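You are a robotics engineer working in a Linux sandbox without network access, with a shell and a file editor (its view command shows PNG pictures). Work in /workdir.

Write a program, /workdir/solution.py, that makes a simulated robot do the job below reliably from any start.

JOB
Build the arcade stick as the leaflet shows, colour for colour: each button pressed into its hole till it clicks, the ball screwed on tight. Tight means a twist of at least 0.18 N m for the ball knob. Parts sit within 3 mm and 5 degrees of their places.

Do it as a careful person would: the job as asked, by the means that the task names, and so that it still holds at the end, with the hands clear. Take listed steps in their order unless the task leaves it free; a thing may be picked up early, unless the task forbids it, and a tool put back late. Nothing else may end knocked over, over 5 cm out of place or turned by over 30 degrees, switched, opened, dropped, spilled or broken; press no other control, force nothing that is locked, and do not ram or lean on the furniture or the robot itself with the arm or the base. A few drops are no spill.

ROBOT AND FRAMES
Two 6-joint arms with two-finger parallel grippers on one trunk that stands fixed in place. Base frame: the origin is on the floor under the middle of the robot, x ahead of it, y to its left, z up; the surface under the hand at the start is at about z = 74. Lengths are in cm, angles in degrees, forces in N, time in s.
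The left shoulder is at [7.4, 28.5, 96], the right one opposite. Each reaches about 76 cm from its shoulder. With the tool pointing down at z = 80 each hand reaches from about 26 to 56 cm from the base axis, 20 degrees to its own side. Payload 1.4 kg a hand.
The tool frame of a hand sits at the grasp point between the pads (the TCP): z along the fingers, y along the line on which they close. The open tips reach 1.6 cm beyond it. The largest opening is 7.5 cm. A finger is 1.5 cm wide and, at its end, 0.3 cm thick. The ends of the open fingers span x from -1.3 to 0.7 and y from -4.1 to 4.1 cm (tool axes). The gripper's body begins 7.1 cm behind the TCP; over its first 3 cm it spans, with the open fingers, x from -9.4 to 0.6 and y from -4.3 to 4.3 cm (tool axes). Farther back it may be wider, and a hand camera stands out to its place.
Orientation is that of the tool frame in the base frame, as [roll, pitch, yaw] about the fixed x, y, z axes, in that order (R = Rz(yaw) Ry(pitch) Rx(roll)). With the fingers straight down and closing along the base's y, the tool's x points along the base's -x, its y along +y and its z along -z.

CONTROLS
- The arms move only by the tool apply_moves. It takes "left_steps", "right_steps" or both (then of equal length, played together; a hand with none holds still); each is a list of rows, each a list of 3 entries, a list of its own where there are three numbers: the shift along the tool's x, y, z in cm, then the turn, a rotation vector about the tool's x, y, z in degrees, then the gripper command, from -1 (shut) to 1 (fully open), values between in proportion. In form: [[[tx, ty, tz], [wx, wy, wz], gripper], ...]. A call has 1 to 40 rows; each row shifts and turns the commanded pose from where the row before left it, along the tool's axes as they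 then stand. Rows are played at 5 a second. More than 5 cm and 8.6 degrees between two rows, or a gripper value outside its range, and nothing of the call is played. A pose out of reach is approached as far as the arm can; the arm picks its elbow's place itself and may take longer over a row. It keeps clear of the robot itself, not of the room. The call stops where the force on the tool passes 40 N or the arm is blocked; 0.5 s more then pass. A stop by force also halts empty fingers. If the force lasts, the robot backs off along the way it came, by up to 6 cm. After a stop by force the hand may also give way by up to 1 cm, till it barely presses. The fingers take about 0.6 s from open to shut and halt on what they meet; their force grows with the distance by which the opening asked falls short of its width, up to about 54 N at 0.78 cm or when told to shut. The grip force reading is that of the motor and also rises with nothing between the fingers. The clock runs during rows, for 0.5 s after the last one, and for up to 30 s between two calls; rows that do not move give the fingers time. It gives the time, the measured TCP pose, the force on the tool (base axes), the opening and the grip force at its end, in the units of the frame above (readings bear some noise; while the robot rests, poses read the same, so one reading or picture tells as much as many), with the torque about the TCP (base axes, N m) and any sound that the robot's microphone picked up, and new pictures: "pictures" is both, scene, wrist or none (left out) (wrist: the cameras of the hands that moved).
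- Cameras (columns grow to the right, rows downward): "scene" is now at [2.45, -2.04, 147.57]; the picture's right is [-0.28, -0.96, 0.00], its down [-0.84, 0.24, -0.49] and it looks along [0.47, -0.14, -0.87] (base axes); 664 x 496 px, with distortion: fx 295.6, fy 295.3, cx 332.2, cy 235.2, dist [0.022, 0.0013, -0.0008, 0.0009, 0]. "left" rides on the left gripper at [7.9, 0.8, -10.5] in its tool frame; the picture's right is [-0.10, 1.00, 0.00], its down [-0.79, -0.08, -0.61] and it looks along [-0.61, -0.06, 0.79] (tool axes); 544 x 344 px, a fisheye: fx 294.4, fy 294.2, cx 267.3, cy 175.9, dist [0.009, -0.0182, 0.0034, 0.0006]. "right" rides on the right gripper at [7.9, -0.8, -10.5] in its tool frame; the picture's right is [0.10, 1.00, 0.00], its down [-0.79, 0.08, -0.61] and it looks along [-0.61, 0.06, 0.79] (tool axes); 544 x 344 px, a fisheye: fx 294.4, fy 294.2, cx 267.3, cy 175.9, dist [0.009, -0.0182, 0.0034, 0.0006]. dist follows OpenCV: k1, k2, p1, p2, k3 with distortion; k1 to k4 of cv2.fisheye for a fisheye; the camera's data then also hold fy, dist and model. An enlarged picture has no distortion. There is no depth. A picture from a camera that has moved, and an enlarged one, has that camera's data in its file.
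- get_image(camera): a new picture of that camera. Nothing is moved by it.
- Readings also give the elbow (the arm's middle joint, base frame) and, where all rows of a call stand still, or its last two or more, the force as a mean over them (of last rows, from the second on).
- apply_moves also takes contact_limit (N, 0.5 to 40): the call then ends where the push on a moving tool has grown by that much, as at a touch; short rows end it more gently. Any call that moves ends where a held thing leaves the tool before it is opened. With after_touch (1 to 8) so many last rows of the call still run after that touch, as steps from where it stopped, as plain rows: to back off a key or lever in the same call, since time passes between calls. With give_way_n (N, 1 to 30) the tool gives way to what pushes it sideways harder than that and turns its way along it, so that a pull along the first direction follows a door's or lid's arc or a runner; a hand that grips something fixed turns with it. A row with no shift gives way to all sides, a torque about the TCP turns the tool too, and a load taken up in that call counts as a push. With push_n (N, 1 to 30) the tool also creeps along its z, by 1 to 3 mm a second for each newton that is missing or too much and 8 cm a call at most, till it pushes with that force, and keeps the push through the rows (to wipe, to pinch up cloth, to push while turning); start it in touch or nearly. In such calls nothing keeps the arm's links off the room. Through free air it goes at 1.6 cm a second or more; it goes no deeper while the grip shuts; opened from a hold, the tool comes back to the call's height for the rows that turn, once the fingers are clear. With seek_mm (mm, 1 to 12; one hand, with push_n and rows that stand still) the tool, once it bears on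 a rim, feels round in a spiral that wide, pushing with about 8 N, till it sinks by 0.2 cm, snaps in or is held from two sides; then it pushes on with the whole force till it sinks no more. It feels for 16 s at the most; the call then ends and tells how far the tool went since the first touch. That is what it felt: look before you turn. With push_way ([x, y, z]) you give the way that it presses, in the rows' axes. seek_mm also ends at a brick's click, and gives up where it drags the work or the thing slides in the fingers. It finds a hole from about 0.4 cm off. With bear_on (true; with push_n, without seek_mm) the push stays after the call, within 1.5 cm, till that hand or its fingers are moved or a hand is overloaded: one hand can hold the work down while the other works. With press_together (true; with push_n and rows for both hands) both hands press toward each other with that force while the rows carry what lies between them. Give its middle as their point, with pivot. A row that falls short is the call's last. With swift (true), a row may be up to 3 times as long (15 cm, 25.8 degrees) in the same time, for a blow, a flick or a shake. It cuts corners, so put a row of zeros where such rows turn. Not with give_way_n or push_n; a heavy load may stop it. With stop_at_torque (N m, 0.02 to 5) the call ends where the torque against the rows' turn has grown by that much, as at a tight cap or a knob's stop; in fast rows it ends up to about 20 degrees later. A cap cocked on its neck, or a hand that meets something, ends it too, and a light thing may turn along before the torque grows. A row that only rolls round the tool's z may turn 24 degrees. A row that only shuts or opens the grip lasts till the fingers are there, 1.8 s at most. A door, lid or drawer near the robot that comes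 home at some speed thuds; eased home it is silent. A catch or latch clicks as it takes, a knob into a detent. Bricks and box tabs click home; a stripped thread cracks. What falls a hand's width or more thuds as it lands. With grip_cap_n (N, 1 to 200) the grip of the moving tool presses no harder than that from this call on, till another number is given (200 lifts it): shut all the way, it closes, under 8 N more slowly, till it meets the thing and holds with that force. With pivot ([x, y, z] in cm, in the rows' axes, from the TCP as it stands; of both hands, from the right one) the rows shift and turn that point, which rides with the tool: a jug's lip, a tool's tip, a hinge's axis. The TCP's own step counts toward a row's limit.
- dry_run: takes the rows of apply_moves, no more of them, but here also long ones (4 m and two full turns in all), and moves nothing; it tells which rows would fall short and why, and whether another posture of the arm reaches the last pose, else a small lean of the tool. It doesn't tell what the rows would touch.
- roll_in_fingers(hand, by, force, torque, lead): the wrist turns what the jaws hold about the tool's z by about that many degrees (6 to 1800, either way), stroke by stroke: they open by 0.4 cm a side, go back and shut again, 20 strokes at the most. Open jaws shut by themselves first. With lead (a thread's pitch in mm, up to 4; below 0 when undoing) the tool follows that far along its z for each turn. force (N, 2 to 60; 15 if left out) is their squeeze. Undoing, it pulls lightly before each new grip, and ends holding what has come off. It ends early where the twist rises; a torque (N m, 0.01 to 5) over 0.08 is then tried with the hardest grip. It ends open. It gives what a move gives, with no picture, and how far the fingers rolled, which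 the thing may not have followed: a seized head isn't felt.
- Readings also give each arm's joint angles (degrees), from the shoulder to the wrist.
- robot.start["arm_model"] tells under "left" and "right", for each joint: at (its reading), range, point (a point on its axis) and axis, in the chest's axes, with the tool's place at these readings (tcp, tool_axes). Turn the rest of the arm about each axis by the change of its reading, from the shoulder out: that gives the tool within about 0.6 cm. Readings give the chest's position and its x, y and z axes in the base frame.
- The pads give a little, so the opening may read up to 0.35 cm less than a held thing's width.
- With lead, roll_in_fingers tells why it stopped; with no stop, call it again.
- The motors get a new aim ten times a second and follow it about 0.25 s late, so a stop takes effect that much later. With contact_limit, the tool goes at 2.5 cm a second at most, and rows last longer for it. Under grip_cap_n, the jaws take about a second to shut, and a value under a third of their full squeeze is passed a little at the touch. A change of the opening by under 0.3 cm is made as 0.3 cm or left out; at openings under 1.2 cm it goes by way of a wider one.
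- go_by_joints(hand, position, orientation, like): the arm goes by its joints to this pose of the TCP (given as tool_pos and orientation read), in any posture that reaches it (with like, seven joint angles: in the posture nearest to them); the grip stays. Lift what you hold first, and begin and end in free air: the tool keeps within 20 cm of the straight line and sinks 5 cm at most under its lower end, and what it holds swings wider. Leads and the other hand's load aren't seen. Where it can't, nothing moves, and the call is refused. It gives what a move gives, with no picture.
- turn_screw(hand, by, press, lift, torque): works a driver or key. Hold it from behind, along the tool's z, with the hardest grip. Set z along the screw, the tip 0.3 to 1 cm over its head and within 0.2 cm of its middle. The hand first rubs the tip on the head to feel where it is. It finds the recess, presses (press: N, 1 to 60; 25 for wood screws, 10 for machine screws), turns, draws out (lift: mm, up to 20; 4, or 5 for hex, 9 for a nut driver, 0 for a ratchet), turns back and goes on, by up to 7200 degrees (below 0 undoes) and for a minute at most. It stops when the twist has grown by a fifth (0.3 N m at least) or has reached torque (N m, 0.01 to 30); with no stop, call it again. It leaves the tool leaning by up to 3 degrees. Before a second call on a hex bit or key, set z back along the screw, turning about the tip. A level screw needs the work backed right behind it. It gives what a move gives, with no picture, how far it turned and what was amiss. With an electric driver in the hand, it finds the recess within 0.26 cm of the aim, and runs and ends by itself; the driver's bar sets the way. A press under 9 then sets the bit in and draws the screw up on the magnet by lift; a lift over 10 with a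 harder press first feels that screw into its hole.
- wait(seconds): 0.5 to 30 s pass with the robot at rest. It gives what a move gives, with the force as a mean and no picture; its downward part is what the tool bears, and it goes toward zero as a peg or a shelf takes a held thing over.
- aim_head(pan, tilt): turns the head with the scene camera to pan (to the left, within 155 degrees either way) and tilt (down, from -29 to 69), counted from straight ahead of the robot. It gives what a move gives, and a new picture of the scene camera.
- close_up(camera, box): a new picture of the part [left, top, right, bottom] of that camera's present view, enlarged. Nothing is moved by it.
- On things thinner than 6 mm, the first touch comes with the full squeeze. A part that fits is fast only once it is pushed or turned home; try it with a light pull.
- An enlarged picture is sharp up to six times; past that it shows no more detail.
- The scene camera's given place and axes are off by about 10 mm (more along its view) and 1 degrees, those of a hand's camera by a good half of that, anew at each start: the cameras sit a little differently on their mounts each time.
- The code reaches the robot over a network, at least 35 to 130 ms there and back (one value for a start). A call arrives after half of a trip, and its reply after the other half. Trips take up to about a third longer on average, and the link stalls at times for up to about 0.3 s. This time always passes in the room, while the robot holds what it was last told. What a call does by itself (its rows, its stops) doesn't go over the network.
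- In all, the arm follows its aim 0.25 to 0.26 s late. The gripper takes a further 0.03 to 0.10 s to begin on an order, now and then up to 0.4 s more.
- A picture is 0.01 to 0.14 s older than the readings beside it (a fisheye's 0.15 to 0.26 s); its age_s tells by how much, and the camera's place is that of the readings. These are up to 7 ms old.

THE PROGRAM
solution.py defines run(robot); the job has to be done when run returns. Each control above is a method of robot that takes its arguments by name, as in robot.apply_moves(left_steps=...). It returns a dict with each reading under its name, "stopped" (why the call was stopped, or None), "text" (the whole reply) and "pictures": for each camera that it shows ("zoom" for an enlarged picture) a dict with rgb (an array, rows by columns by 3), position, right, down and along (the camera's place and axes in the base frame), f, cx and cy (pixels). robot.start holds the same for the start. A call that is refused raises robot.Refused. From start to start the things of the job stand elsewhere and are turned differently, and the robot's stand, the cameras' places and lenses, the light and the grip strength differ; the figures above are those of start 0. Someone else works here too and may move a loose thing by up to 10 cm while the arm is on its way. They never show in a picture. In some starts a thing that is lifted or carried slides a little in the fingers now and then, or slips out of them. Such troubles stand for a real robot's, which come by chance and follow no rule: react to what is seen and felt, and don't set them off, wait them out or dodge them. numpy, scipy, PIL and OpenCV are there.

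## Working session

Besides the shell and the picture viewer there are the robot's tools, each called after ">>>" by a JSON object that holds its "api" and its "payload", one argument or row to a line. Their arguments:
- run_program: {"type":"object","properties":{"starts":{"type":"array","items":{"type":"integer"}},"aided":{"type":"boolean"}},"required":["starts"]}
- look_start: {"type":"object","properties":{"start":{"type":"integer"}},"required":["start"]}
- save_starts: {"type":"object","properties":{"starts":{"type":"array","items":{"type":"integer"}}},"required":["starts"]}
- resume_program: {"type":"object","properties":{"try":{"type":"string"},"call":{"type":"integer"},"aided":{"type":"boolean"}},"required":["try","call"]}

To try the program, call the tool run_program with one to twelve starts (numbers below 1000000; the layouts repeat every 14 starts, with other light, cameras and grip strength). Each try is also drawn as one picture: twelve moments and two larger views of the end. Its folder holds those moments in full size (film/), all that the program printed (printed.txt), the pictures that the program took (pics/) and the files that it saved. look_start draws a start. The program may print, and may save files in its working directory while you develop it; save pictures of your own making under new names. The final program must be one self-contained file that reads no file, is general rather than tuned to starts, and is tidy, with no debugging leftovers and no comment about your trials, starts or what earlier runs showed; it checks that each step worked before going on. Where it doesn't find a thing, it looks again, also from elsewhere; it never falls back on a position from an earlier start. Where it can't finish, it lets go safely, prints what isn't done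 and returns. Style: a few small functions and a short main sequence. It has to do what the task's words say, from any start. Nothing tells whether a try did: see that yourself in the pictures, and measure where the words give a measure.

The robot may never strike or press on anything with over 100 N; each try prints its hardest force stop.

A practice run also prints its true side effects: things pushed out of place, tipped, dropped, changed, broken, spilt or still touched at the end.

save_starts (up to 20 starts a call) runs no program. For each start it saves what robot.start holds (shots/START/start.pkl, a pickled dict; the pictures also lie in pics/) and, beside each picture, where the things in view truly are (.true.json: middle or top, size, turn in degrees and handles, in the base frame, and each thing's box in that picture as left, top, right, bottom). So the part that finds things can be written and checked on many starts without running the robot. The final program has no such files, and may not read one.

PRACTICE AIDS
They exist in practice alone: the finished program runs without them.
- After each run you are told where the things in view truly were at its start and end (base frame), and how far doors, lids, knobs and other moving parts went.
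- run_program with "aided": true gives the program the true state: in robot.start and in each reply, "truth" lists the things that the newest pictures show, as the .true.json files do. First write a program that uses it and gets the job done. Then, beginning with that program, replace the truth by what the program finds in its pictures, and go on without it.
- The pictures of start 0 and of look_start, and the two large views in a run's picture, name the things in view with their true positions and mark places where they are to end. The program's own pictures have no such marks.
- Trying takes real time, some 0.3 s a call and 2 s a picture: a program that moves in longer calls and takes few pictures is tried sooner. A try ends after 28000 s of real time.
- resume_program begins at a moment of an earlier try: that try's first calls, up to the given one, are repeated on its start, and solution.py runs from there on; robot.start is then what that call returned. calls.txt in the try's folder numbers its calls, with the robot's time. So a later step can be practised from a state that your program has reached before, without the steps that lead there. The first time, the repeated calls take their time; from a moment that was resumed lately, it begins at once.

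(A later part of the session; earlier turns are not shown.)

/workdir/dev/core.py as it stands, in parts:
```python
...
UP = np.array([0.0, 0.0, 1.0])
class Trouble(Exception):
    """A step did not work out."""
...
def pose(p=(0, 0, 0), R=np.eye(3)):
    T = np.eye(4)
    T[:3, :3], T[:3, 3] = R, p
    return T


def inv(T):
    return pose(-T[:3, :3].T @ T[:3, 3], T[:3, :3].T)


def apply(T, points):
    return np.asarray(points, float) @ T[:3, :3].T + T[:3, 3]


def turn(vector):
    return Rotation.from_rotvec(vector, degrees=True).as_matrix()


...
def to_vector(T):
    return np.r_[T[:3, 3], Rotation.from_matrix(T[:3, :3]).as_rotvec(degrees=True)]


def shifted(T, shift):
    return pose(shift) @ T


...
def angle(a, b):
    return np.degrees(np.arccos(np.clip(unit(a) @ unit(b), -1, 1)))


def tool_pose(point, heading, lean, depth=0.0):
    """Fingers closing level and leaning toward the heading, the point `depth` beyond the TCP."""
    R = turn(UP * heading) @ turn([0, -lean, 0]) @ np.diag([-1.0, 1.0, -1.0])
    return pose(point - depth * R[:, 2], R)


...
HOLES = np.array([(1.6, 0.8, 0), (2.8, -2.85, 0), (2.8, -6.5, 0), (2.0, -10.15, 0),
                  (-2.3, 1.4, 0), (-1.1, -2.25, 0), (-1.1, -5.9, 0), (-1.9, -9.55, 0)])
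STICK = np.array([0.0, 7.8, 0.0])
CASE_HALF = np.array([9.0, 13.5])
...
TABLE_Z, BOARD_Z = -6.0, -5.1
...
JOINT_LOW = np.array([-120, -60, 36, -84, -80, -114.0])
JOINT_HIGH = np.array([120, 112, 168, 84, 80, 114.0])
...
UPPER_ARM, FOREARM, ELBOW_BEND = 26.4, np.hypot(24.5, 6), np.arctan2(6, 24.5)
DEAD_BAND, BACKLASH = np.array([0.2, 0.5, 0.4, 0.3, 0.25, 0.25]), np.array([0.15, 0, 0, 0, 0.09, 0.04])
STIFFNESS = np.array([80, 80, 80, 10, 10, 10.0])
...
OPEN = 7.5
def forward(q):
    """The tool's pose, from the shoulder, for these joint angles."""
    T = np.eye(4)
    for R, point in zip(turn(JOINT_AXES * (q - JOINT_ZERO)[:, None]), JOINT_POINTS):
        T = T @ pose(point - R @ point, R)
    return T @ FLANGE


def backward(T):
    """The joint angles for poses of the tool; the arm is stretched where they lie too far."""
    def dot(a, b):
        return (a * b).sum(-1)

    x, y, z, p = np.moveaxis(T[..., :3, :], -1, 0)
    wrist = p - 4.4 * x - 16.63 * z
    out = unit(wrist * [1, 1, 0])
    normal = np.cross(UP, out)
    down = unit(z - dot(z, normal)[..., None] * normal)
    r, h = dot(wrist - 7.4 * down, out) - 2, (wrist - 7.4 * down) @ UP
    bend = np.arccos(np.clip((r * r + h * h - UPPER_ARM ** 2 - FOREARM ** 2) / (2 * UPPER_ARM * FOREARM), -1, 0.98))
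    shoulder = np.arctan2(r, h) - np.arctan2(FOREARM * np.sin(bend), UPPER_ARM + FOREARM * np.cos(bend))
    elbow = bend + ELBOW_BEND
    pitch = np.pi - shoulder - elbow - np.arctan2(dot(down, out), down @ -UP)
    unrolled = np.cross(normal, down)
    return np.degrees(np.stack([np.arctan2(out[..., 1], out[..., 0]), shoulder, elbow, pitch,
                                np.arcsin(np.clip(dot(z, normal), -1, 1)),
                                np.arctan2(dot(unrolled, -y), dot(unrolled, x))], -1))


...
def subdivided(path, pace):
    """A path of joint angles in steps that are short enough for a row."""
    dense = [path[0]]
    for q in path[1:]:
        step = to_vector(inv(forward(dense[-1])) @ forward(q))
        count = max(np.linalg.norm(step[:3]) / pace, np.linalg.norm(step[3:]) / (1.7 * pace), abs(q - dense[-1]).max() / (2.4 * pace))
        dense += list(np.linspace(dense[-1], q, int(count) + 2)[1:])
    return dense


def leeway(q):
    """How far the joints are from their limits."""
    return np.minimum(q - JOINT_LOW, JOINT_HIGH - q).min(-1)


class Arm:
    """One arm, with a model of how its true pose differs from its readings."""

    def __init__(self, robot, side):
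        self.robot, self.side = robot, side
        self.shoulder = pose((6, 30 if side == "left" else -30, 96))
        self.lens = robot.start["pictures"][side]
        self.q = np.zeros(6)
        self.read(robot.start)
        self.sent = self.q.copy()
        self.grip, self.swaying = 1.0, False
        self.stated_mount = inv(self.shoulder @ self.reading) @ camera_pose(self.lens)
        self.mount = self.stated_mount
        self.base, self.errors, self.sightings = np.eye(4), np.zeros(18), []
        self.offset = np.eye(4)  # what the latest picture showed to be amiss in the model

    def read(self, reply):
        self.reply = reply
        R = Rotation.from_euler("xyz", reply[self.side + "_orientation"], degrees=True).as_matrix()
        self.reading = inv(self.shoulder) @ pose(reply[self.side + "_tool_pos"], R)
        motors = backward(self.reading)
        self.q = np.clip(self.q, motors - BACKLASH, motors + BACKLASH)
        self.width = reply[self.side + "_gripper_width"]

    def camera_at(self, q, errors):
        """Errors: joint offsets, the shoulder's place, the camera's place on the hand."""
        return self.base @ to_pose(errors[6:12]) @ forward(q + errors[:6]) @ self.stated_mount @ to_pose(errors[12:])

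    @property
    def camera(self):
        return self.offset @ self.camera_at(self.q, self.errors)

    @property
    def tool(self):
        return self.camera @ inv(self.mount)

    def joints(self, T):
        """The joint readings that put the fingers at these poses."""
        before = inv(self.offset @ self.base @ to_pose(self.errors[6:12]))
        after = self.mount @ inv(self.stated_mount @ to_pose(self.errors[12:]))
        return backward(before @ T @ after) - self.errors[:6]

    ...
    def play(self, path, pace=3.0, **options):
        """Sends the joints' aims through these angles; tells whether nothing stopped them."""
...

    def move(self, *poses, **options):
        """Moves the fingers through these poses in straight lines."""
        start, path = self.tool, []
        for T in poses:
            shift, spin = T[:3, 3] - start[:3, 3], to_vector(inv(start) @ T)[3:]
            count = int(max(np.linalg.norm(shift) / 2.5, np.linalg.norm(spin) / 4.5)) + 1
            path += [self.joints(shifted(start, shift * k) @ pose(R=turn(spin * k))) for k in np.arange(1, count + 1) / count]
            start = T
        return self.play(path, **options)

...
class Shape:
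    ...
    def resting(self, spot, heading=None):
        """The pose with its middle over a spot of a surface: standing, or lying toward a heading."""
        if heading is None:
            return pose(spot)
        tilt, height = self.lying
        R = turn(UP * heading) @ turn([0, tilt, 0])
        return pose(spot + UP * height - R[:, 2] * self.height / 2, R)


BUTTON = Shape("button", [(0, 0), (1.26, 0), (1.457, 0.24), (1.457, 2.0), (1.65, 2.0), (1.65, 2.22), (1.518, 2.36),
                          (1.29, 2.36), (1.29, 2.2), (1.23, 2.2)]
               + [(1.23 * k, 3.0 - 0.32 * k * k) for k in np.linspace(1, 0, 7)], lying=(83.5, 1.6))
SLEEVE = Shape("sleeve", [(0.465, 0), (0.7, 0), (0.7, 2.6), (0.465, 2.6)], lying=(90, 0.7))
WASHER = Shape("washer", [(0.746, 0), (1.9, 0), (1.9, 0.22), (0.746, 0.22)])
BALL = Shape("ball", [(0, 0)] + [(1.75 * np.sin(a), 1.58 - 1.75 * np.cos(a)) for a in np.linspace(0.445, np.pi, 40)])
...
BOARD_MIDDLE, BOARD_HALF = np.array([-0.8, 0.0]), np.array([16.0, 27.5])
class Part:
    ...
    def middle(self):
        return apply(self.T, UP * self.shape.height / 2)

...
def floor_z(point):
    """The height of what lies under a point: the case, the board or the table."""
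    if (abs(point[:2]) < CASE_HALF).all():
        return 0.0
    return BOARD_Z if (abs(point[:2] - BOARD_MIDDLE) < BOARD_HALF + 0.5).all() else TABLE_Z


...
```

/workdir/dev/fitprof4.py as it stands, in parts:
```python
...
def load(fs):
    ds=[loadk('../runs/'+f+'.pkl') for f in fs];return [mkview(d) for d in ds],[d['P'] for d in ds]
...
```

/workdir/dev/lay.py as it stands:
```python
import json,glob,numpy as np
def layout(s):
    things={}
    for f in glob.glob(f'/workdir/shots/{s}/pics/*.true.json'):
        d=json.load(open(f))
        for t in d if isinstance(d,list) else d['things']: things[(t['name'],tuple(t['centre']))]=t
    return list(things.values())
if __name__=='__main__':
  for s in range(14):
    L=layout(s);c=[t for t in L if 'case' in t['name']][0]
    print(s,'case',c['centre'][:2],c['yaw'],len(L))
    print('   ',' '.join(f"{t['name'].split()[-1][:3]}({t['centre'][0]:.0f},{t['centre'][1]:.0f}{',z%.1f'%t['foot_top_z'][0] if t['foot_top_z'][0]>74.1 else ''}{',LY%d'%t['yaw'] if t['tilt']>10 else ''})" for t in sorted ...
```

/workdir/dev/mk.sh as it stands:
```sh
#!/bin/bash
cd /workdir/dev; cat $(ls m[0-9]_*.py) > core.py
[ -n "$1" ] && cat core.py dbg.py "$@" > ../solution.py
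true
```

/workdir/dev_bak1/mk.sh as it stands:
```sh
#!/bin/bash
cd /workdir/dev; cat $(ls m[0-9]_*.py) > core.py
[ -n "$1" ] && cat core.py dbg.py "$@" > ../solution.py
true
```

```bash
cd /workdir; tail -22 runs/018_start0/solution.py | cut -c1-220; tail -16 runs/017_start0/dbg.txt | cut -c1-150; tail -12 runs/018_start0/dbg.txt | cut -c1-200; grep -n "" runs/018_start0/calls.txt | sed -n '300,305p' | cut -c1-200; wc -l runs/018_start0/calls.txt
```

```text
def run(robot):
    C=np.array([58,-12,80.]);robot=Spy(robot)
    arms,d=restore(robot,'017_start0/k017_arm.pkl');a=arms['right'];hold=d['hold']
    def tq(): return (a.reply['right_wrist_torque'][2],a.reply['right_force'])
    centre=apply(a.tool@hold,UP*1.58);say(centre);true(a,'ball',C)
    h=heading_of(a.tool[:3,2]);lean=angle(a.tool[:3,2],-UP);T0=a.tool
    a.play([a.joints(pose(STICK+UP*(centre[2]-1))@pose(R=turn(UP*k))@shifted(T0,-centre)) for k in np.arange(-5,-41,-5)])
    say('first',apply(a.tool@hold,UP*1.58),tq());true(a,'ball',C)
    a.set_grip(4.6);true(a,'ball',C)
    z=centre[2];lean=48
    H=np.arange(100,-60,-5.);ok=leeway(a.joints(np.array([tool_pose(STICK+UP*z,h,lean,.6) for h in H])))>3;H=H[ok];H=H[abs(H-H.mean())<=45];say(H)
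    for n in range(45):
        a.move(*[tool_pose(STICK+UP*z,h,lean,.6) for h in H[::-1]]);a.settle(tool_pose(STICK+UP*z,H[0],lean,.6),(.25,.25,.3))
        a.set_grip(0,grip_cap_n=25);p0=apply(a.tool,UP*.6);t0=tq()
        half=len(H)//2;out=[]
        for hs in (H[1:half],H[half:]):
            a.play([a.joints(tool_pose(STICK+UP*(p0[2]-.6),h,lean,.6)) for h in hs],pace=4);out.append((round(heading_of(a.tool[:3,1])-90-hs[-1],1),tq()[0]))
        say(n,p0,apply(a.tool,UP*.6),t0[0],out,a.width,tq()[1])
        a.set_grip(4.6)
        if n%3==0 or abs(out[-1][1])>.25: true(a,'ball',C)
        if abs(out[-1][1])>.45: break
    keep('end',a.look(STICK+UP*3.5,16));a.move(shifted(a.tool,UP*5))
    settle 2 [0.02 0.08 0.45]
  panel 204 [-0.07 -0.05 -0.1 ] [-0.17  0.32  0.05]
  see blue ball 0.66 0.82 [-0.06 -0.04 -0.02] [0.01 0.01 1.  ]
    settle 6 [-0.07  0.01 -0.11]
  panel 198 [ 0.01 -0.02 -0.03] [ 0.01 -0.03 -0.05]
   ball [ 0.07 -0.03  0.69] [-0.54  0.2   0.54]
   ball [ 0.04 -0.01  0.7 ] [-0.56  0.2   0.28]
   ball [-0.1  -0.08  0.34] [-0.45  0.27  0.38]
   ball [ 0.03 -0.01  0.41] [-0.5   0.27  0.07]
   ball [0.08 0.04 0.34] [-0.57  0.22 -0.1 ]
   ball [-0.01 -0.    0.05] [-0.54  0.24 -0.06]
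   ball [0.08 0.05 0.06] [-0.61  0.18 -0.32]
   ball [ 0.06  0.04 -0.07] [-0.65  0.16 -0.44]
   ball [ 0.07  0.04 -0.08] [-0.69  0.13 -0.67]
   ball [-0.    0.01 -0.34] [-0.67  0.13 -0.66]
   true [(array([0. , 7.8, 4.7]), 0, -118.0)]
21 [-0.08  7.81  4.72] [-0.    7.7   4.64] 0.03 [(np.float64(2.1), 0.16), (np.float64(1.2), 0.03)] 3.29 [-8.8, -4.2, 2.2]
   true [(array([0.2, 7.9, 4.2]), 0, 179.0)]
    settle 7 [-0.01  0.    0.06]
22 [-0.07  7.76  4.8 ] [-0.05  7.76  4.67] 0.09 [(np.float64(1.9), 0.13), (np.float64(1.9), 0.15)] 3.27 [-13.6, -9.1, 0.6]
    settle 7 [-0.03 -0.03  0.01]
23 [-0.05  7.86  4.95] [0.02 7.81 4.85] 0.06 [(np.float64(2.0), 0.11), (np.float64(1.5), 0.11)] 3.34 [-11.0, -4.7, 1.7]
    settle 7 [-0.06 -0.03 -0.16]
24 [-0.01  7.83  4.9 ] [0.03 7.83 4.82] 0.01 [(np.float64(2.1), 0.16), (np.float64(1.4), 0.07)] 3.35 [-15.4, -8.1, 2.0]
   true [(array([0.2, 7.9, 4.1]), 0, -71.0)]
    settle 6 [0.03 0.04 0.21]
25 [0.01 7.83 4.89] [0.61 7.73 4.79] 0.01 [(np.float64(2.7), 0.24), (np.float64(3.2), 0.5)] 3.26 [-8.4, -6.2, 0.8]
   true [(array([0.3, 7.9, 4.1]), 0, -119.0)]
300:300 370.8 s apply_moves
301:301 371.6 s apply_moves
302:302 372.4 s apply_moves
303:303 373.1 s apply_moves
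304:304 373.9 s apply_moves
305:305 374.7 s apply_moves
556 runs/018_start0/calls.txt
```

```bash
cd /workdir; cp -r dev dev_bak2; cd dev
python3 - <<'E'
import re
s=open('m3_arm.py').read()
s=s.replace("DEAD_BAND, BACKLASH = np.array([0.2, 0.5, 0.4, 0.3, 0.25, 0.25]), np.array([0.15, 0, 0, 0, 0.09, 0.04])","BACKLASH = np.array([0.15, 0, 0, 0, 0.09, 0.04])")
s=s.replace('''def backward(T):
    """The joint angles for poses of the tool; the arm is stretched where they lie too far."""''','''def backward(T, least_elbow=20.0):
    """The joint angles for poses of the tool; the arm is stretched where they lie too far."""''')
s=s.replace('''    bend = np.arccos(np.clip((r * r + h * h - UPPER_ARM ** 2 - FOREARM ** 2) / (2 * UPPER_ARM * FOREARM), -1, 0.98))
''','''    cosine = (r * r + h * h - UPPER_ARM ** 2 - FOREARM ** 2) / (2 * UPPER_ARM * FOREARM)
    bend = np.arccos(np.clip(cosine, -1, np.cos(np.radians(least_elbow) - ELBOW_BEND)))
''')
s=s.replace('''        count = max(np.linalg.norm(step[:3]) / pace, np.linalg.norm(step[3:]) / (1.7 * pace), abs(q - dense[-1]).max() / (2.4 * pace))
''','''        count = max(np.linalg.norm(step[:3]), np.linalg.norm(step[3:]) / 1.7, abs(q - dense[-1]).max() / 2.4) / pace
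''')
s=s.replace('''class Arm:
''','''def hand_points(width):
    """Points on the hand, in the tool's frame: its camera, its body and its fingers."""
    points = [(x, y, z) for x, z in ((6.9, -11.3), (8.9, -9.7), (10.7, -12.2)) for y in (-2.2, 0, 2.2)]
    points += [(x, y, -7.1) for x in (-9.4, -6, -2.7, 0.6) for y in (-4.3, -1.5, 1.5, 4.3)]
    for z, far, thick in ((1.6, -0.6, 0.3), (0.5, -1.3, 0.45), (-1.2, -2.4, 0.7), (-3, -4, 1.5), (-5, -6, 2.2)):
        points += [(x, side * (width / 2 + y), z) for x in (far, 0, 0.6) for y in (0, thick) for side in (-1, 1)]
    return np.array(points)


def raised(T):
    """The pose, lifted as far as the hand and its load need to pass over everything."""
    points = apply(T, hand_points(5.0))
    from_case = np.linalg.norm(np.maximum(abs(points[:, :2]) - CASE_HALF, 0), axis=1)
    return shifted(T, UP * max(0, (np.clip(10 - from_case, 1, 7.5) - points[:, 2]).max()))


class Arm:
''')
s=s.replace("self.grip, self.swaying = 1.0, False","self.grip, self.swaying = 1.0, False")
s=s.replace('''        self.q = np.zeros(6)
        self.read''','''        self.q, self.sounds = np.zeros(6), ""
        self.read''')
s=s.replace('''        self.width = reply[self.side + "_gripper_width"]
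''','''        self.width, self.borne = reply[self.side + "_gripper_width"], reply[self.side + "_force"][2]
        self.twist = reply[self.side + "_wrist_torque"][2]
        self.sounds += str(reply.get("heard", ""))
''')
s=s.replace('''    def joints(self, T):''','''    def tool_at(self, q):
        return self.offset @ self.camera_at(q, self.errors) @ inv(self.mount)

    def joints(self, T):''')
s=s.replace("        return self.camera @ inv(self.mount)\n","        return self.tool_at(self.q)\n")
s=s.replace("return backward(before @ T @ after) - self.errors[:6]","return backward(before @ T @ after, JOINT_LOW[2] + self.errors[2]) - self.errors[:6]")
i=s.index('    def move(self')
s=s[:i]+'''    def move(self, *poses):
        """Moves the fingers through these poses in straight lines, in free air."""
        start, path = self.tool, []
        for T in poses:
            shift, spin = T[:3, 3] - start[:3, 3], to_vector(inv(start) @ T)[3:]
            count = int(max(np.linalg.norm(shift) / 2.5, np.linalg.norm(spin) / 4.5)) + 1
            path += [shifted(start, shift * k) @ pose(R=turn(spin * k)) for k in np.arange(1, count + 1) / count]
            start = T
        if not self.play(np.clip(self.joints(np.array(path)), JOINT_LOW, JOINT_HIGH)):
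            raise Trouble(f"the {self.side} arm was stopped: {self.reply['stopped'] or 'out of reach'}")

    def travel(self, T):
        """Moves the fingers up, across and down to a pose."""
        first, last = self.joints(np.array([raised(self.tool), raised(T)]))
        across = np.linspace(first, last, int(abs(last - first).max() / 5) + 2)
        self.move(*[raised(self.tool_at(q)) for q in across], T)

    def nudge(self, *shifts):
        """Shifts the aim; each shift counts from where the aim is now."""
        return self.play([backward(shifted(forward(self.sent), shift @ self.base[:3, :3])) for shift in shifts])

    def settle(self, T, tolerance):
        """Corrects, in free air, what the joints' friction has left of the way to a pose."""
        for _ in range(14):
            error = T[:3, 3] - self.tool[:3, 3]
            if (abs(error) < tolerance).all():
                break
            self.nudge(np.clip(0.8 * error, -0.3, 0.3))

    def rest(self):
        """Lets the arm come to rest if it has moved since it last did."""
        if self.swaying:
            self.play([self.sent] * 2)
        self.swaying = False

    @property
    def parking(self):
        """Joint angles that keep the arm out of the head's view."""
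        return backward(tool_pose(np.array([19.0, 14 if self.side == "left" else -14, 4]), 0, 0))

    def park(self):
        self.offset = np.eye(4)
        if abs(self.sent - self.parking).max() > 1:
            self.travel(self.tool_at(self.parking))

    def set_grip(self, width, **options):
        self.grip = float(np.clip(2 * width / OPEN - 1, -1, 1))
        self.play([self.sent], **options)


'''
open('m3_arm.py','w').write(s)
E
cat > m6_plan.py <<'E'
# ---------------------------------------------------------------- planning

# Per part: the height at which it is held, and how far beyond the TCP that is.
HOLDS = {BUTTON: (2.1, 0.9), SLEEVE: (1.4, 1.2), WASHER: (0.1, 1.15), BALL: (1.58, 0.6)}
# Per part, the height of its foot: where it meets its seat, where it is let go and where it ends.
LEVELS = {BUTTON: (0.0, -0.8, -2.0), SLEEVE: (3.5, 1.2, -0.1), WASHER: (3.5, 1.2, 0.0), BALL: (3.5, 3.2, 2.5)}
PICK_ROOM, SEAT_ROOM = 1.7, 0.7  # by how much the fingers open wider than a part
LEANS = np.arange(-180, 180, 4)
SPINS = np.array([pose(R=turn(UP * spin)) for spin in np.arange(-180, 180, 7.5)])
SIGHT_LINE = np.linspace((7.9, 0, -10.5), (2.6, 0, -3.3), 5)
FIXTURES = [(*STICK[:2], 0.5, 3.5), (-6.8, 18, 0.8, BOARD_Z + 0.9), (-6.8, -18, 0.8, BOARD_Z + 0.9)]
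STOPOVERS = ([(-6.3, y) for y in (-10, -5, 0, 5, 10)] + [(-13.3, y) for y in range(-24, 25, 6)]
             + [(x, y) for x in (-20, -26, -32) for y in range(-24, 25, 6)])


def clearance(points, posts):
    """How far these points are from table, board, case, leaflet and posts (x, y, radius, top)."""
    def box(middle, half, top):
        gaps = np.concatenate([abs(points[..., :2] - middle) - half, points[..., 2:] - top], -1)
        return np.linalg.norm(np.maximum(gaps, 0), axis=-1) + np.minimum(gaps.max(-1), 0)

    x, y, z = np.moveaxis(points, -1, 0)
    gaps = [z - TABLE_Z, 20 - x, box(0, CASE_HALF, 0), box(BOARD_MIDDLE, BOARD_HALF, BOARD_Z)]
    return np.min(gaps + [np.maximum(np.hypot(x - a, y - b) - radius, z - top) for a, b, radius, top in posts], 0)


def awkwardness(arm, tools, width, posts):
    """How poor each of these poses of the tool is for this arm; infinite where it can't be used."""
    q = arm.joints(tools)
    slack = np.minimum(leeway(q), leeway(arm.joints(shifted(tools, 4 * UP))) + 1)
    usable = (slack > 1.5) & (tools[..., 2, 2] < 0.1)
    tools, q = tools[usable], q[usable]
    points = np.vstack([hand_points(width), SIGHT_LINE]) @ tools[:, :3, :3].transpose(0, 2, 1) + tools[:, None, :3, 3]
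    from_robot = np.maximum(apply(arm.shoulder @ inv(arm.base), points)[..., 0] - 20, points[..., 2] - TABLE_Z - 3)
    gap = np.minimum(clearance(points, posts), from_robot).min(-1)
    costs = np.full(slack.shape, np.inf)
    costs[usable] = (np.where(gap > 0.05, 0.4 / np.maximum(gap, 0.05), np.inf) + 5 / slack[usable]
                     + (q[:, 4] / 70) ** 2 + (q[:, 5] / 110) ** 2 + 1 + tools[:, 2, 2])
    return costs


def best_spin(arm, T, hold, width, posts):
    """The pose T of a turned part, spun about its axis as suits the hand that has it in this hold."""
    costs = awkwardness(arm, T @ SPINS @ inv(hold), width, posts)
    if np.isinf(costs.min()):
        raise Trouble(f"the {arm.side} hand has no room there")
    return T @ SPINS[costs.argmin()]


def free_spots(posts):
    """Where a part may be put down for a new grip, the roomiest first."""
    spots = [np.array([x, y, floor_z(np.array([x, y]))]) for x, y in STOPOVERS]
    room = [min(np.hypot(spot[0] - x, spot[1] - y) - radius for x, y, radius, _ in posts) for spot in spots]
    return [spots[k] for k in np.argsort(room)[::-1] if room[k] > (2.2 if spots[k][2] == 0 else 3.5)]


def first_leg(arms, part, seat, stops, posts):
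    """The easiest way of a part to its seat, with new grips at these stops where they help.

    Gives its cost and, for its first leg, the arm, the part's pose in the tool's frame,
    its pose at the start and that at the stop, which is None for the seat.
    """
    shape, starts = part.shape, part.likenesses
    height, depth = HOLDS[shape]
    holds = [inv(tool_pose(UP * height, 0, lean, depth)) for lean in LEANS]
    grasps = SPINS @ np.linalg.inv(holds)[:, None]
    places = [shifted(pose(seat), UP * LEVELS[shape][1]), *stops, *starts]
    rooms = [SEAT_ROOM] + [PICK_ROOM] * (len(places) - 1)
    costs = np.array([[awkwardness(arm, T @ grasps, 2 * shape.radius + room, posts).min(1)
                       for T, room in zip(places, rooms)] for arm in arms])
    legs = 4 + costs[:, :, None] + costs[:, None, :-len(starts)]  # by arm, from, to, lean
    to_go = np.r_[0, np.full(len(stops), np.inf)]
    for _ in range(3):
        to_go = np.minimum(to_go, (legs.min((0, 3))[:-len(starts)] + to_go).min(1))
    totals = legs[:, -len(starts):] + to_go[:, None]
    arm, start, stop, lean = np.unravel_index(totals.argmin(), totals.shape)
    return totals.min(), arms[arm], holds[lean], starts[start], places[stop] if stop else None


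def plan(arms, parts, seat, posts):
    """The first leg for the part that is easiest to bring; stops are weighed only where needed."""
    shape, spots = parts[0].shape, free_spots(posts)
    standing = [shape.resting(spot) for spot in spots if shape is not WASHER]
    lying = [shape.resting(spot, a) for spot in spots[:8] for a in range(0, 360, 45) if shape.lying and spot[2] < 0]
    for stops, enough in (([], 13), (standing, 26), (standing + lying, np.inf)):
        ways = [first_leg(arms, part, seat, stops, apart_from(part, posts)) + (part,) for part in parts]
        cost, *leg = min(ways, key=lambda way: way[0])
        if cost < enough:
            return leg
    raise Trouble(f"no hand can bring the {parts[0]} to its place")


def apart_from(part, posts):
    return [post for post in posts if np.linalg.norm(post[:2] - part.middle[:2]) > 1.4]


E
python3 - <<'E'
s=open('/workdir/dev/m5_scene.py').read()
s=s.replace('''    @property
    def upright(self):
        """Whether it stands the way up in which it is fitted; sleeve and washer have two such ways."""
        rise = self.T[2, 2]
        return (abs(rise) if self.shape in (SLEEVE, WASHER) else rise) > 0.9
''','''    @property
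    def likenesses(self):
        """The poses that look the same: sleeve and washer have no top or bottom."""
        return [self.T, self.shape.flipped(self.T)] if self.shape in (SLEEVE, WASHER) else [self.T]
''')
open('/workdir/dev/m5_scene.py','w').write(s)
s=open('/workdir/dev/m4_shape.py').read()
s=s.replace('''        return pose(spot + UP * height - R[:, 2] * self.height / 2, R)
''','''        return pose(spot + UP * height - R[:, 2] * self.height / 2, R)

    def flipped(self, T):
        return T @ pose(UP * self.height, turn([180, 0, 0]))
''')
open('/workdir/dev/m4_shape.py','w').write(s)
E
cat > tp.py <<'E'
from core import *
from lay import layout
import pickle,sys,time
np.set_printoptions(precision=1,suppress=True,linewidth=200)
class R: pass
def setup(s,seed=None):
    r=R();r.start=pickle.load(open(f'/workdir/shots/{s}/start.pkl','rb'))
    L=layout(s);c=[t for t in L if 'case' in t['name']][0]
    case=pose(np.r_[c['centre'][:2],80],turn(UP*(c['yaw']+90)));tc=inv(case)
    arms=[Arm(r,x) for x in('left','right')]
    for a in arms:
        a.base=tc@a.shoulder
        if seed is not None: a.errors[:6]=np.random.default_rng(seed).normal(size=6)*[.5,.7,.7,2.5,1.5,2]
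    parts=[]
    for t in L:
        sh={'button':BUTTON,'sleeve':SLEEVE,'washer':WASHER,'knob':BALL}.get(t['name'].split()[-1])
        if sh:
            spot=apply(tc,np.r_[t['centre'][:2],t['foot_top_z'][0]])
            parts.append(Part(sh,'x',sh.resting(spot,(t['yaw']+(90 if sh is BUTTON else 90))) if t['tilt']>10 else pose(spot)))
    return arms,parts
def post(p): return (*p.middle[:2],1.9,p.middle[2]+1.6)
def seated(h): return [(*h[:2],1.65,.4),(*h[:2],1.25,1.0)]
if __name__=='__main__':
  for s in map(int,sys.argv[1:]):
    arms,parts=setup(s);done=[];out=[];t0=time.time();rng=np.random.default_rng(s)
    B=[p for p in parts if p.shape is BUTTON];rng.shuffle(B)
    for p,seat in list(zip(B,HOLES))+[([q for q in parts if q.shape is sh][0],STICK) for sh in (SLEEVE,WASHER,BALL)]:
        o=p.shape.name[:2]+':'
        for leg in range(5):
            posts=FIXTURES+[post(q) for q in parts]+done
            try: arm,hold,T,stop,_=plan(arms,[p],seat,posts)
            except Trouble as e: o+='FAIL';break
            lean=round(angle(inv(hold)[:3,2],-UP))
            if stop is None:
                T=best_spin(arm,pose(seat+UP*LEVELS[p.shape][1]),hold,2*p.shape.radius+SEAT_ROOM,posts)
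                c=awkwardness(arm,(T@inv(hold))[None],2*p.shape.radius+SEAT_ROOM,posts)[0]
                o+=f'{arm.side[0]}{lean}[{c:.0f}]';break
            p.T=stop;o+=f'{arm.side[0]}{lean}({p.middle[0]:.0f},{p.middle[1]:.0f}{"L" if stop[2,2]<.5 else ""})'
        out.append(o);parts.remove(p)
        if p.shape is BUTTON: done+=seated(seat)
    print(s,f'{time.time()-t0:.0f}s',*out)
E
mv m7_hand.py old_m7.txt; ./mk.sh; (python3 tp.py 0 1 2 3 4 5 6 & python3 tp.py 7 8 9 10 11 12 13; wait)
```

```text
0 1s bu:r28[1] bu:r32[2] bu:r32[2] bu:r28[1] bu:r24[1] bu:r24[1] bu:r20[1] bu:r20[1] sl:r36[1] wa:r36[1] ba:l52[1]
1 1s bu:r36[1] bu:l52[2] bu:r36[2] bu:r28[1] bu:r28[1] bu:r28[2] bu:r24[1] bu:r20[1] sl:l36[1] wa:l32[1] ba:r40[1]
2 1s bu:l52[2] bu:r52[2] bu:r56[2] bu:r44[2] bu:r44[2] bu:r52[2] bu:r44[2] bu:r36[1] sl:l40[1] wa:l40[1] ba:l48[1]
3 2s bu:r48[2] bu:r76(-6,10)r52[2] bu:r44[2] bu:r40[2] bu:r36[1] bu:r44[2] bu:r36[2] bu:r32[1] sl:l48[1] wa:l44[1] ba:r52[1]
4 9s bu:r44[1] bu:r40[2] bu:r32[2] bu:r28[1] bu:r28[1] bu:r28[2] bu:r24[1] bu:r24[1] sl:l92(-32,6L)l76[2] wa:l32[1] ba:r44[1]
5 1s bu:r40[1] bu:l48[2] bu:r36[2] bu:r32[1] bu:l32[1] bu:l40[2] bu:r44[2] bu:r24[1] sl:r44[1] wa:l28[1] ba:r48[1]
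6 1s bu:r48[2] bu:r52[2] bu:r56[2] bu:r40[2] bu:l44[2] bu:l52[2] bu:r40[2] bu:r32[1] sl:l44[1] wa:l40[1] ba:r56[1]
7 1s bu:r36[1] bu:r36[2] bu:r32[2] bu:r28[1] bu:r24[1] bu:r36[2] bu:r24[1] bu:r20[1] sl:r40[1] wa:l32[1] ba:r44[1]
8 5s bu:l56[2] bu:l56[2] bu:FAIL bu:r56[2] bu:l44[2] bu:l52[2] bu:l52[2] bu:r52[2] sl:l44[1] wa:l44[1] ba:l56[1]
9 9s bu:l52[2] bu:l56[2] bu:FAIL bu:r44(-6,-10)r64[2] bu:r32(-20,-12)l44[2] bu:l52[2] bu:l52[2] bu:r52[2] sl:l44[1] wa:l44[1] ba:r52(-13,-12)l52[1]
10 1s bu:r44[1] bu:r40[2] bu:r32[2] bu:r28[1] bu:r28[1] bu:r28[2] bu:r24[1] bu:r20[1] sl:r40[1] wa:l32[1] ba:r40[1]
11 1s bu:r40[1] bu:l48[2] bu:r36[2] bu:r32[1] bu:r68[2] bu:r32[2] bu:r28[1] bu:r24[1] sl:l32[1] wa:l28[1] ba:r48[1]
12 9s bu:r44[1] bu:r44[2] bu:r36[2] bu:r32[1] bu:r32[1] bu:r32[2] bu:r84(-32,-18L)r56[2] bu:r24[1] sl:l32[1] wa:l28[1] ba:r44[1]
13 2s bu:r76(-6,10)r48[2] bu:r52[2] bu:r48[2] bu:r40[2] bu:r36[1] bu:r44[2] bu:r36[2] bu:r32[1] sl:l48[1] wa:l44[1] ba:r52[1]
```

```bash
cd /workdir/dev; cat > tp2.py <<'E'
from tp import *
for s in (8,9):
  arms,parts=setup(s)
  for hole in (1,2,3):
   for a in arms:
    o=[]
    for lean in range(54,73,2):
        H=np.arange(-90,90,2.5);tools=np.array([tool_pose(HOLES[hole]+UP*1.3,h,lean,.9) for h in H])
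        q=a.joints(tools);sl=leeway(q)
        P=hand_points(4.0)[:9]@tools[:,:3,:3].transpose(0,2,1)+tools[:,None,:3,3]
        g=clearance(P,FIXTURES).min(1);ok=sl>1.5
        if ok.any(): k=np.argmax(np.where(ok,g,-9));o.append(f'{lean}:h{H[k]:.0f},e{q[k,2]:.0f},g{g[k]:.1f}')
    print(s,hole,a.side[0],*o)
E
python3 tp2.py
```

```text
8 1 l 54:h-8,e39,g1.6 56:h0,e38,g2.0 58:h0,e44,g1.9 60:h0,e48,g1.8 62:h0,e52,g1.7 64:h0,e56,g1.6 66:h0,e59,g1.5 68:h0,e61,g1.4 70:h-2,e65,g0.8 72:h-8,e69,g0.3
8 1 r 68:h20,e38,g-0.2 70:h15,e39,g0.2 72:h10,e38,g0.3
8 2 l 58:h-12,e39,g1.1 60:h-5,e39,g1.6 62:h0,e38,g1.7 64:h0,e43,g1.6 66:h0,e47,g1.5 68:h0,e50,g1.4 70:h-2,e55,g0.8 72:h-8,e61,g0.3
8 2 r 62:h15,e38,g0.7 64:h10,e40,g1.0 66:h5,e39,g1.3 68:h2,e40,g1.3 70:h0,e41,g0.8 72:h8,e52,g0.3
8 3 l 60:h-18,e38,g1.3 62:h-10,e38,g1.9 64:h-5,e38,g2.2 66:h-5,e42,g2.0 68:h-10,e50,g1.4 70:h-8,e51,g0.8 72:h-20,e60,g0.3
8 3 r 54:h30,e38,g2.7 56:h40,e39,g3.9 58:h40,e44,g3.6 60:h38,e51,g3.1 62:h35,e56,g2.6 64:h0,e51,g2.4 66:h8,e59,g2.0 68:h-10,e45,g1.4 70:h-8,e52,g0.8 72:h-8,e54,g0.3
9 1 l 54:h-2,e39,g1.9 56:h0,e43,g2.0 58:h0,e48,g1.9 60:h0,e52,g1.8 62:h0,e56,g1.7 64:h0,e59,g1.6 66:h0,e62,g1.5 68:h0,e64,g1.4 70:h-2,e67,g0.8 72:h-8,e71,g0.3
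9 1 r 72:h25,e38,g-1.1
9 2 l 56:h-12,e38,g1.2 58:h-5,e39,g1.7 60:h0,e39,g1.8 62:h0,e44,g1.7 64:h0,e48,g1.6 66:h0,e51,g1.5 68:h0,e54,g1.4 70:h-2,e59,g0.8 72:h-8,e64,g0.3
9 2 r 64:h25,e38,g0.4 66:h15,e39,g0.5 68:h10,e39,g0.8 70:h5,e38,g0.8 72:h8,e44,g0.3
9 3 l 58:h-18,e38,g1.4 60:h-10,e39,g2.0 62:h-5,e39,g2.3 64:h0,e38,g2.4 66:h-5,e48,g2.0 68:h-10,e55,g1.4 70:h-8,e56,g0.8 72:h-20,e63,g0.3
9 3 r 56:h22,e38,g2.6 58:h40,e38,g3.6 60:h38,e45,g3.1 62:h35,e50,g2.6 64:h0,e43,g2.4 66:h8,e54,g2.0 68:h-2,e48,g1.4 70:h-8,e44,g0.8 72:h-8,e47,g0.3
```

```bash
cd /workdir/dev; python3 - <<'E'
s=open('m6_plan.py').read()
s=s.replace("PICK_ROOM, SEAT_ROOM = 1.7, 0.7","PICK_ROOM, SEAT_ROOM = 1.7, 0.6")
s=s.replace('''    legs = 4 + costs''','''    costs[:, 0] += np.where(abs(LEANS) < 68, (np.maximum(abs(LEANS) - 40, 0) / 10) ** 2, np.inf)  # a flat view of the seat
    legs = 4 + costs''')
open('m6_plan.py','w').write(s)
s=open('tp.py').read()
s=s.replace("[(*h[:2],1.65,.4),(*h[:2],1.25,1.0)]","[(*h[:2],1.6,.25),(*h[:2],1.2,.75)]")
open('tp.py','w').write(s)
E
./mk.sh; cat > tp2.py <<'E'
from tp import *
for s,sh in ((4,SLEEVE),(12,BUTTON),(11,BUTTON),(3,BUTTON),(13,BUTTON)):
  arms,parts=setup(s);p=[p for p in parts if p.shape is sh and p.T[2,2]<.5][0]
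  h,d=HOLDS[sh];print(s,p.middle,p.T[:3,2])
  for T in p.likenesses:
    for a in arms:
        g=SPINS@np.linalg.inv([inv(tool_pose(UP*h,0,l,d)) for l in LEANS])[:,None]
        c=awkwardness(a,T@g,2*sh.radius+1.7,FIXTURES).min(1)
        print('  ',a.side[0],*[f'{l}:{x:.1f}' for l,x in zip(LEANS,c) if x<99])
E
python3 tp2.py;  (python3 tp.py 2 3 4 6 8 & python3 tp.py  9 11 12 13; wait)
```

```text
4 [-18.1  25.6  -5.5] [-1.  0.  0.]
   l -92:5.2 -88:5.2
   r
   l 88:5.2 92:5.2
   r
12 [ -6.3 -29.9  -5.3] [ 0.1 -1.   0.1]
   l
   r -84:7.3 84:7.0
11 [-19.  -27.6  -4.6] [-0.3  0.9  0.1]
   l
   r -100:7.5 -96:5.1 -92:3.9 -88:3.1 -84:2.5 -80:2.5 -76:2.9 -72:3.6 -68:4.5 -64:5.9 64:6.2 68:4.9 72:4.0 76:3.5 80:3.1 84:3.3 88:4.0 92:5.0 96:6.6 100:9.8
3 [ -7.4 -30.2  -5.2] [0.2 1.  0.1]
   l
   r -96:8.3 -92:5.5 -88:4.2 -84:3.4 -80:4.0 -76:5.2 -72:7.5 72:7.6 76:5.2 80:4.0 84:3.4 88:4.2 92:5.5 96:8.3
13 [ -4.5 -30.5  -5.2] [-0.2  1.   0.1]
   l
   r 72:7.7 76:5.5 80:4.6 84:4.8
2 1s bu:l48[2] bu:r52[2] bu:r44[2] bu:r40[2] bu:l40[2] bu:r44[2] bu:r40[2] bu:r40[1] sl:l40[1] wa:l40[1] ba:l44[1]
3 2s bu:r48[2] bu:r76(-6,5)r44[2] bu:r40[2] bu:r40[1] bu:r36[1] bu:r40[2] bu:r40[1] bu:r32[1] sl:l44[1] wa:l44[1] ba:r48[1]
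4 13s bu:r40[1] bu:r36[2] bu:r32[2] bu:r28[1] bu:r28[1] bu:r28[1] bu:r24[1] bu:r24[1] sl:l88(-32,0L)r72(-6,10)l36[1] wa:l32[1] ba:r40[1]
6 1s bu:r44[2] bu:r48[2] bu:r44[2] bu:r40[2] bu:l40[2] bu:r40[2] bu:r40[1] bu:r32[1] sl:l40[1] wa:l40[1] ba:r52[1]
8 2s bu:l48[3] bu:l56[2] bu:l32(-6,10)l60[3] bu:r56[2] bu:l44[2] bu:l48[2] bu:l48[3] bu:r48[2] sl:l44[1] wa:l44[1] ba:l56[1]
9 7s bu:l48[2] bu:l56[2] bu:l60[3] bu:r44(-6,-10)r60[2] bu:r32(-20,-12)l40[2] bu:l44[2] bu:l48[2] bu:r52[2] sl:l44[1] wa:l40[2] ba:r48(-20,-6)l44[1]
11 3s bu:r40[1] bu:r40[2] bu:r36[2] bu:r32[1] bu:r76(-6,5)l36[1] bu:r40[1] bu:r28[1] bu:r24[1] sl:l32[1] wa:l28[1] ba:r44[1]
12 11s bu:l40[2] bu:r40[2] bu:r36[2] bu:r32[1] bu:r32[1] bu:r32[2] bu:r84(-32,-18L)r44[1] bu:r24[1] sl:l32[1] wa:l28[1] ba:r44[1]
13 2s bu:r76(-6,5)r44[2] bu:r44[2] bu:r40[2] bu:r40[1] bu:r36[1] bu:r40[2] bu:r40[1] bu:r32[1] sl:l44[1] wa:l44[1] ba:r48[1]
```

```bash
cd /workdir/dev; python3 - <<'E'
s=open('tp.py').read()
s=s.replace("            parts.append(","            if t['tilt']>10: say=print(s,t['centre'],t['yaw'],t['tilt']) if 0 else 0;spot[2]=floor_z(spot)\n            parts.append(")
open('tp.py','w').write(s)
E
python3 tp2.py;  (python3 tp.py 3 4 11 & python3 tp.py 12 13; wait); python3 -c "
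from lay import *
for s in (3,4,11,12,13): print([t for t in layout(s) if t['tilt']>10])"
```

```text
4 [-18.1  25.6  -5.3] [-1.  0.  0.]
   l -108:6.7 -104:2.7 -100:2.2 -96:1.9 -92:1.6 -88:1.6 -84:1.8 -80:2.1 -76:2.6 -72:3.2 -68:4.1 -64:5.4 -60:7.8
   r
   l 72:6.7 76:2.7 80:2.2 84:1.9 88:1.6 92:1.6 96:1.8 100:2.1 104:2.6 108:3.2 112:4.1 116:5.4 120:7.8
   r
12 [ -6.3 -29.9  -4.4] [ 0.1 -1.   0.1]
   l
   r -124:3.5 -120:1.7 -116:1.6 -112:1.5 -108:1.5 -104:1.4 -100:1.4 -96:1.4 -92:1.3 -88:1.3 -84:1.4 -80:1.4 -76:1.5 -72:1.6 -68:1.7 -64:1.8 -60:2.0 -56:2.2 -52:2.5 -48:3.1 -44:4.7 40:2.6 44:2.2 48:2.0 52:1.7 56:1.5 60:1.4 64:1.3 68:1.2 72:1.2 76:1.1 80:1.1 84:1.1 88:1.1 92:1.2 96:1.2 100:1.3 104:1.4 108:1.5 112:1.6 116:1.8 120:2.2 124:3.1 128:7.6
11 [-19.  -27.6  -4.4] [-0.3  0.9  0.1]
   l -36:3.2 -32:2.7
   r -128:3.2 -124:3.1 -120:3.0 -116:2.8 -112:2.6 -108:2.4 -104:2.2 -100:2.0 -96:1.9 -92:1.7 -88:1.6 -84:1.5 -80:1.5 -76:1.7 -72:1.8 -68:2.1 -64:2.3 -60:2.6 -56:2.9 -52:3.1 -48:3.4 -44:3.6 -40:3.7 -36:3.8 -32:4.0 40:3.5 44:3.5 48:3.4 52:3.2 56:3.0 60:2.8 64:2.6 68:2.4 72:2.3 76:2.2 80:2.1 84:2.3 88:2.5 92:2.8 96:3.3 100:4.4
3 [ -7.4 -30.2  -4.4] [0.2 1.  0.1]
   l
   r -128:3.3 -124:2.3 -120:2.2 -116:2.1 -112:1.9 -108:1.7 -104:1.6 -100:1.5 -96:1.4 -92:1.4 -88:1.4 -84:1.4 -80:1.4 -76:1.5 -72:1.5 -68:1.6 -64:1.8 -60:1.9 -56:2.2 -52:2.6 -48:7.2 48:4.6 52:3.0 56:2.6 60:2.2 64:1.9 68:1.6 72:1.5 76:1.4 80:1.4 84:1.4 88:1.4 92:1.4 96:1.4 100:1.5 104:1.6 108:1.7 112:1.8 116:2.0 120:2.1 124:2.3 128:2.6 132:3.0 136:3.4
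13 [ -4.5 -30.5  -4.4] [-0.2  1.   0.1]
   l
   r -100:4.1 -96:3.3 -92:2.8 -88:2.4 -84:1.7 -80:1.5 -76:1.5 -72:1.5 -68:1.6 -64:1.7 -60:1.8 -56:1.8 -52:1.8 -48:2.2 40:5.6 44:2.5 48:2.0 52:1.9 56:1.8 60:1.8 64:1.7 68:1.7 72:1.7 76:1.8 80:1.9 84:1.9 88:2.1 92:2.2 96:2.5 100:2.8 104:3.3 108:8.1
12 1s bu:l40[2] bu:r40[2] bu:r36[2] bu:r32[1] bu:r32[1] bu:r32[2] bu:r44[1] bu:r24[1] sl:l32[1] wa:l28[1] ba:r44[1]
13 1s bu:r56[2] bu:r44[2] bu:r40[2] bu:r40[1] bu:r36[1] bu:r40[2] bu:r40[1] bu:r32[1] sl:l44[1] wa:l44[1] ba:r48[1]
3 1s bu:r48[2] bu:r52[2] bu:r40[2] bu:r40[1] bu:r36[1] bu:r40[2] bu:r40[1] bu:r32[1] sl:l44[1] wa:l44[1] ba:r48[1]
4 3s bu:r40[1] bu:r36[2] bu:r32[2] bu:r28[1] bu:r28[1] bu:r28[1] bu:r24[1] bu:r24[1] sl:l76(-6,-10)r40[1] wa:l32[1] ba:r40[1]
11 1s bu:r40[1] bu:r40[2] bu:r36[2] bu:r32[1] bu:r40[1] bu:r40[1] bu:r28[1] bu:r24[1] sl:l32[1] wa:l28[1] ba:r44[1]
[{'name': 'arcade button', 'centre': [55.6, -37.2, 75.6], 'size': [3.3, 3.3, 2.8], 'yaw': -11.0, 'tilt': 84, 'foot_top_z': [73.2, 77.9], 'box': [-12, 197, -1, 210]}]Traceback (most recent call last):
  File "<string>", line 3, in <module>
    for s in (3,4,11,12,13): print([t for t in layout(s) if t['tilt']>10])
                                                            ~^^^^^^^^
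KeyError: 'tilt'
```

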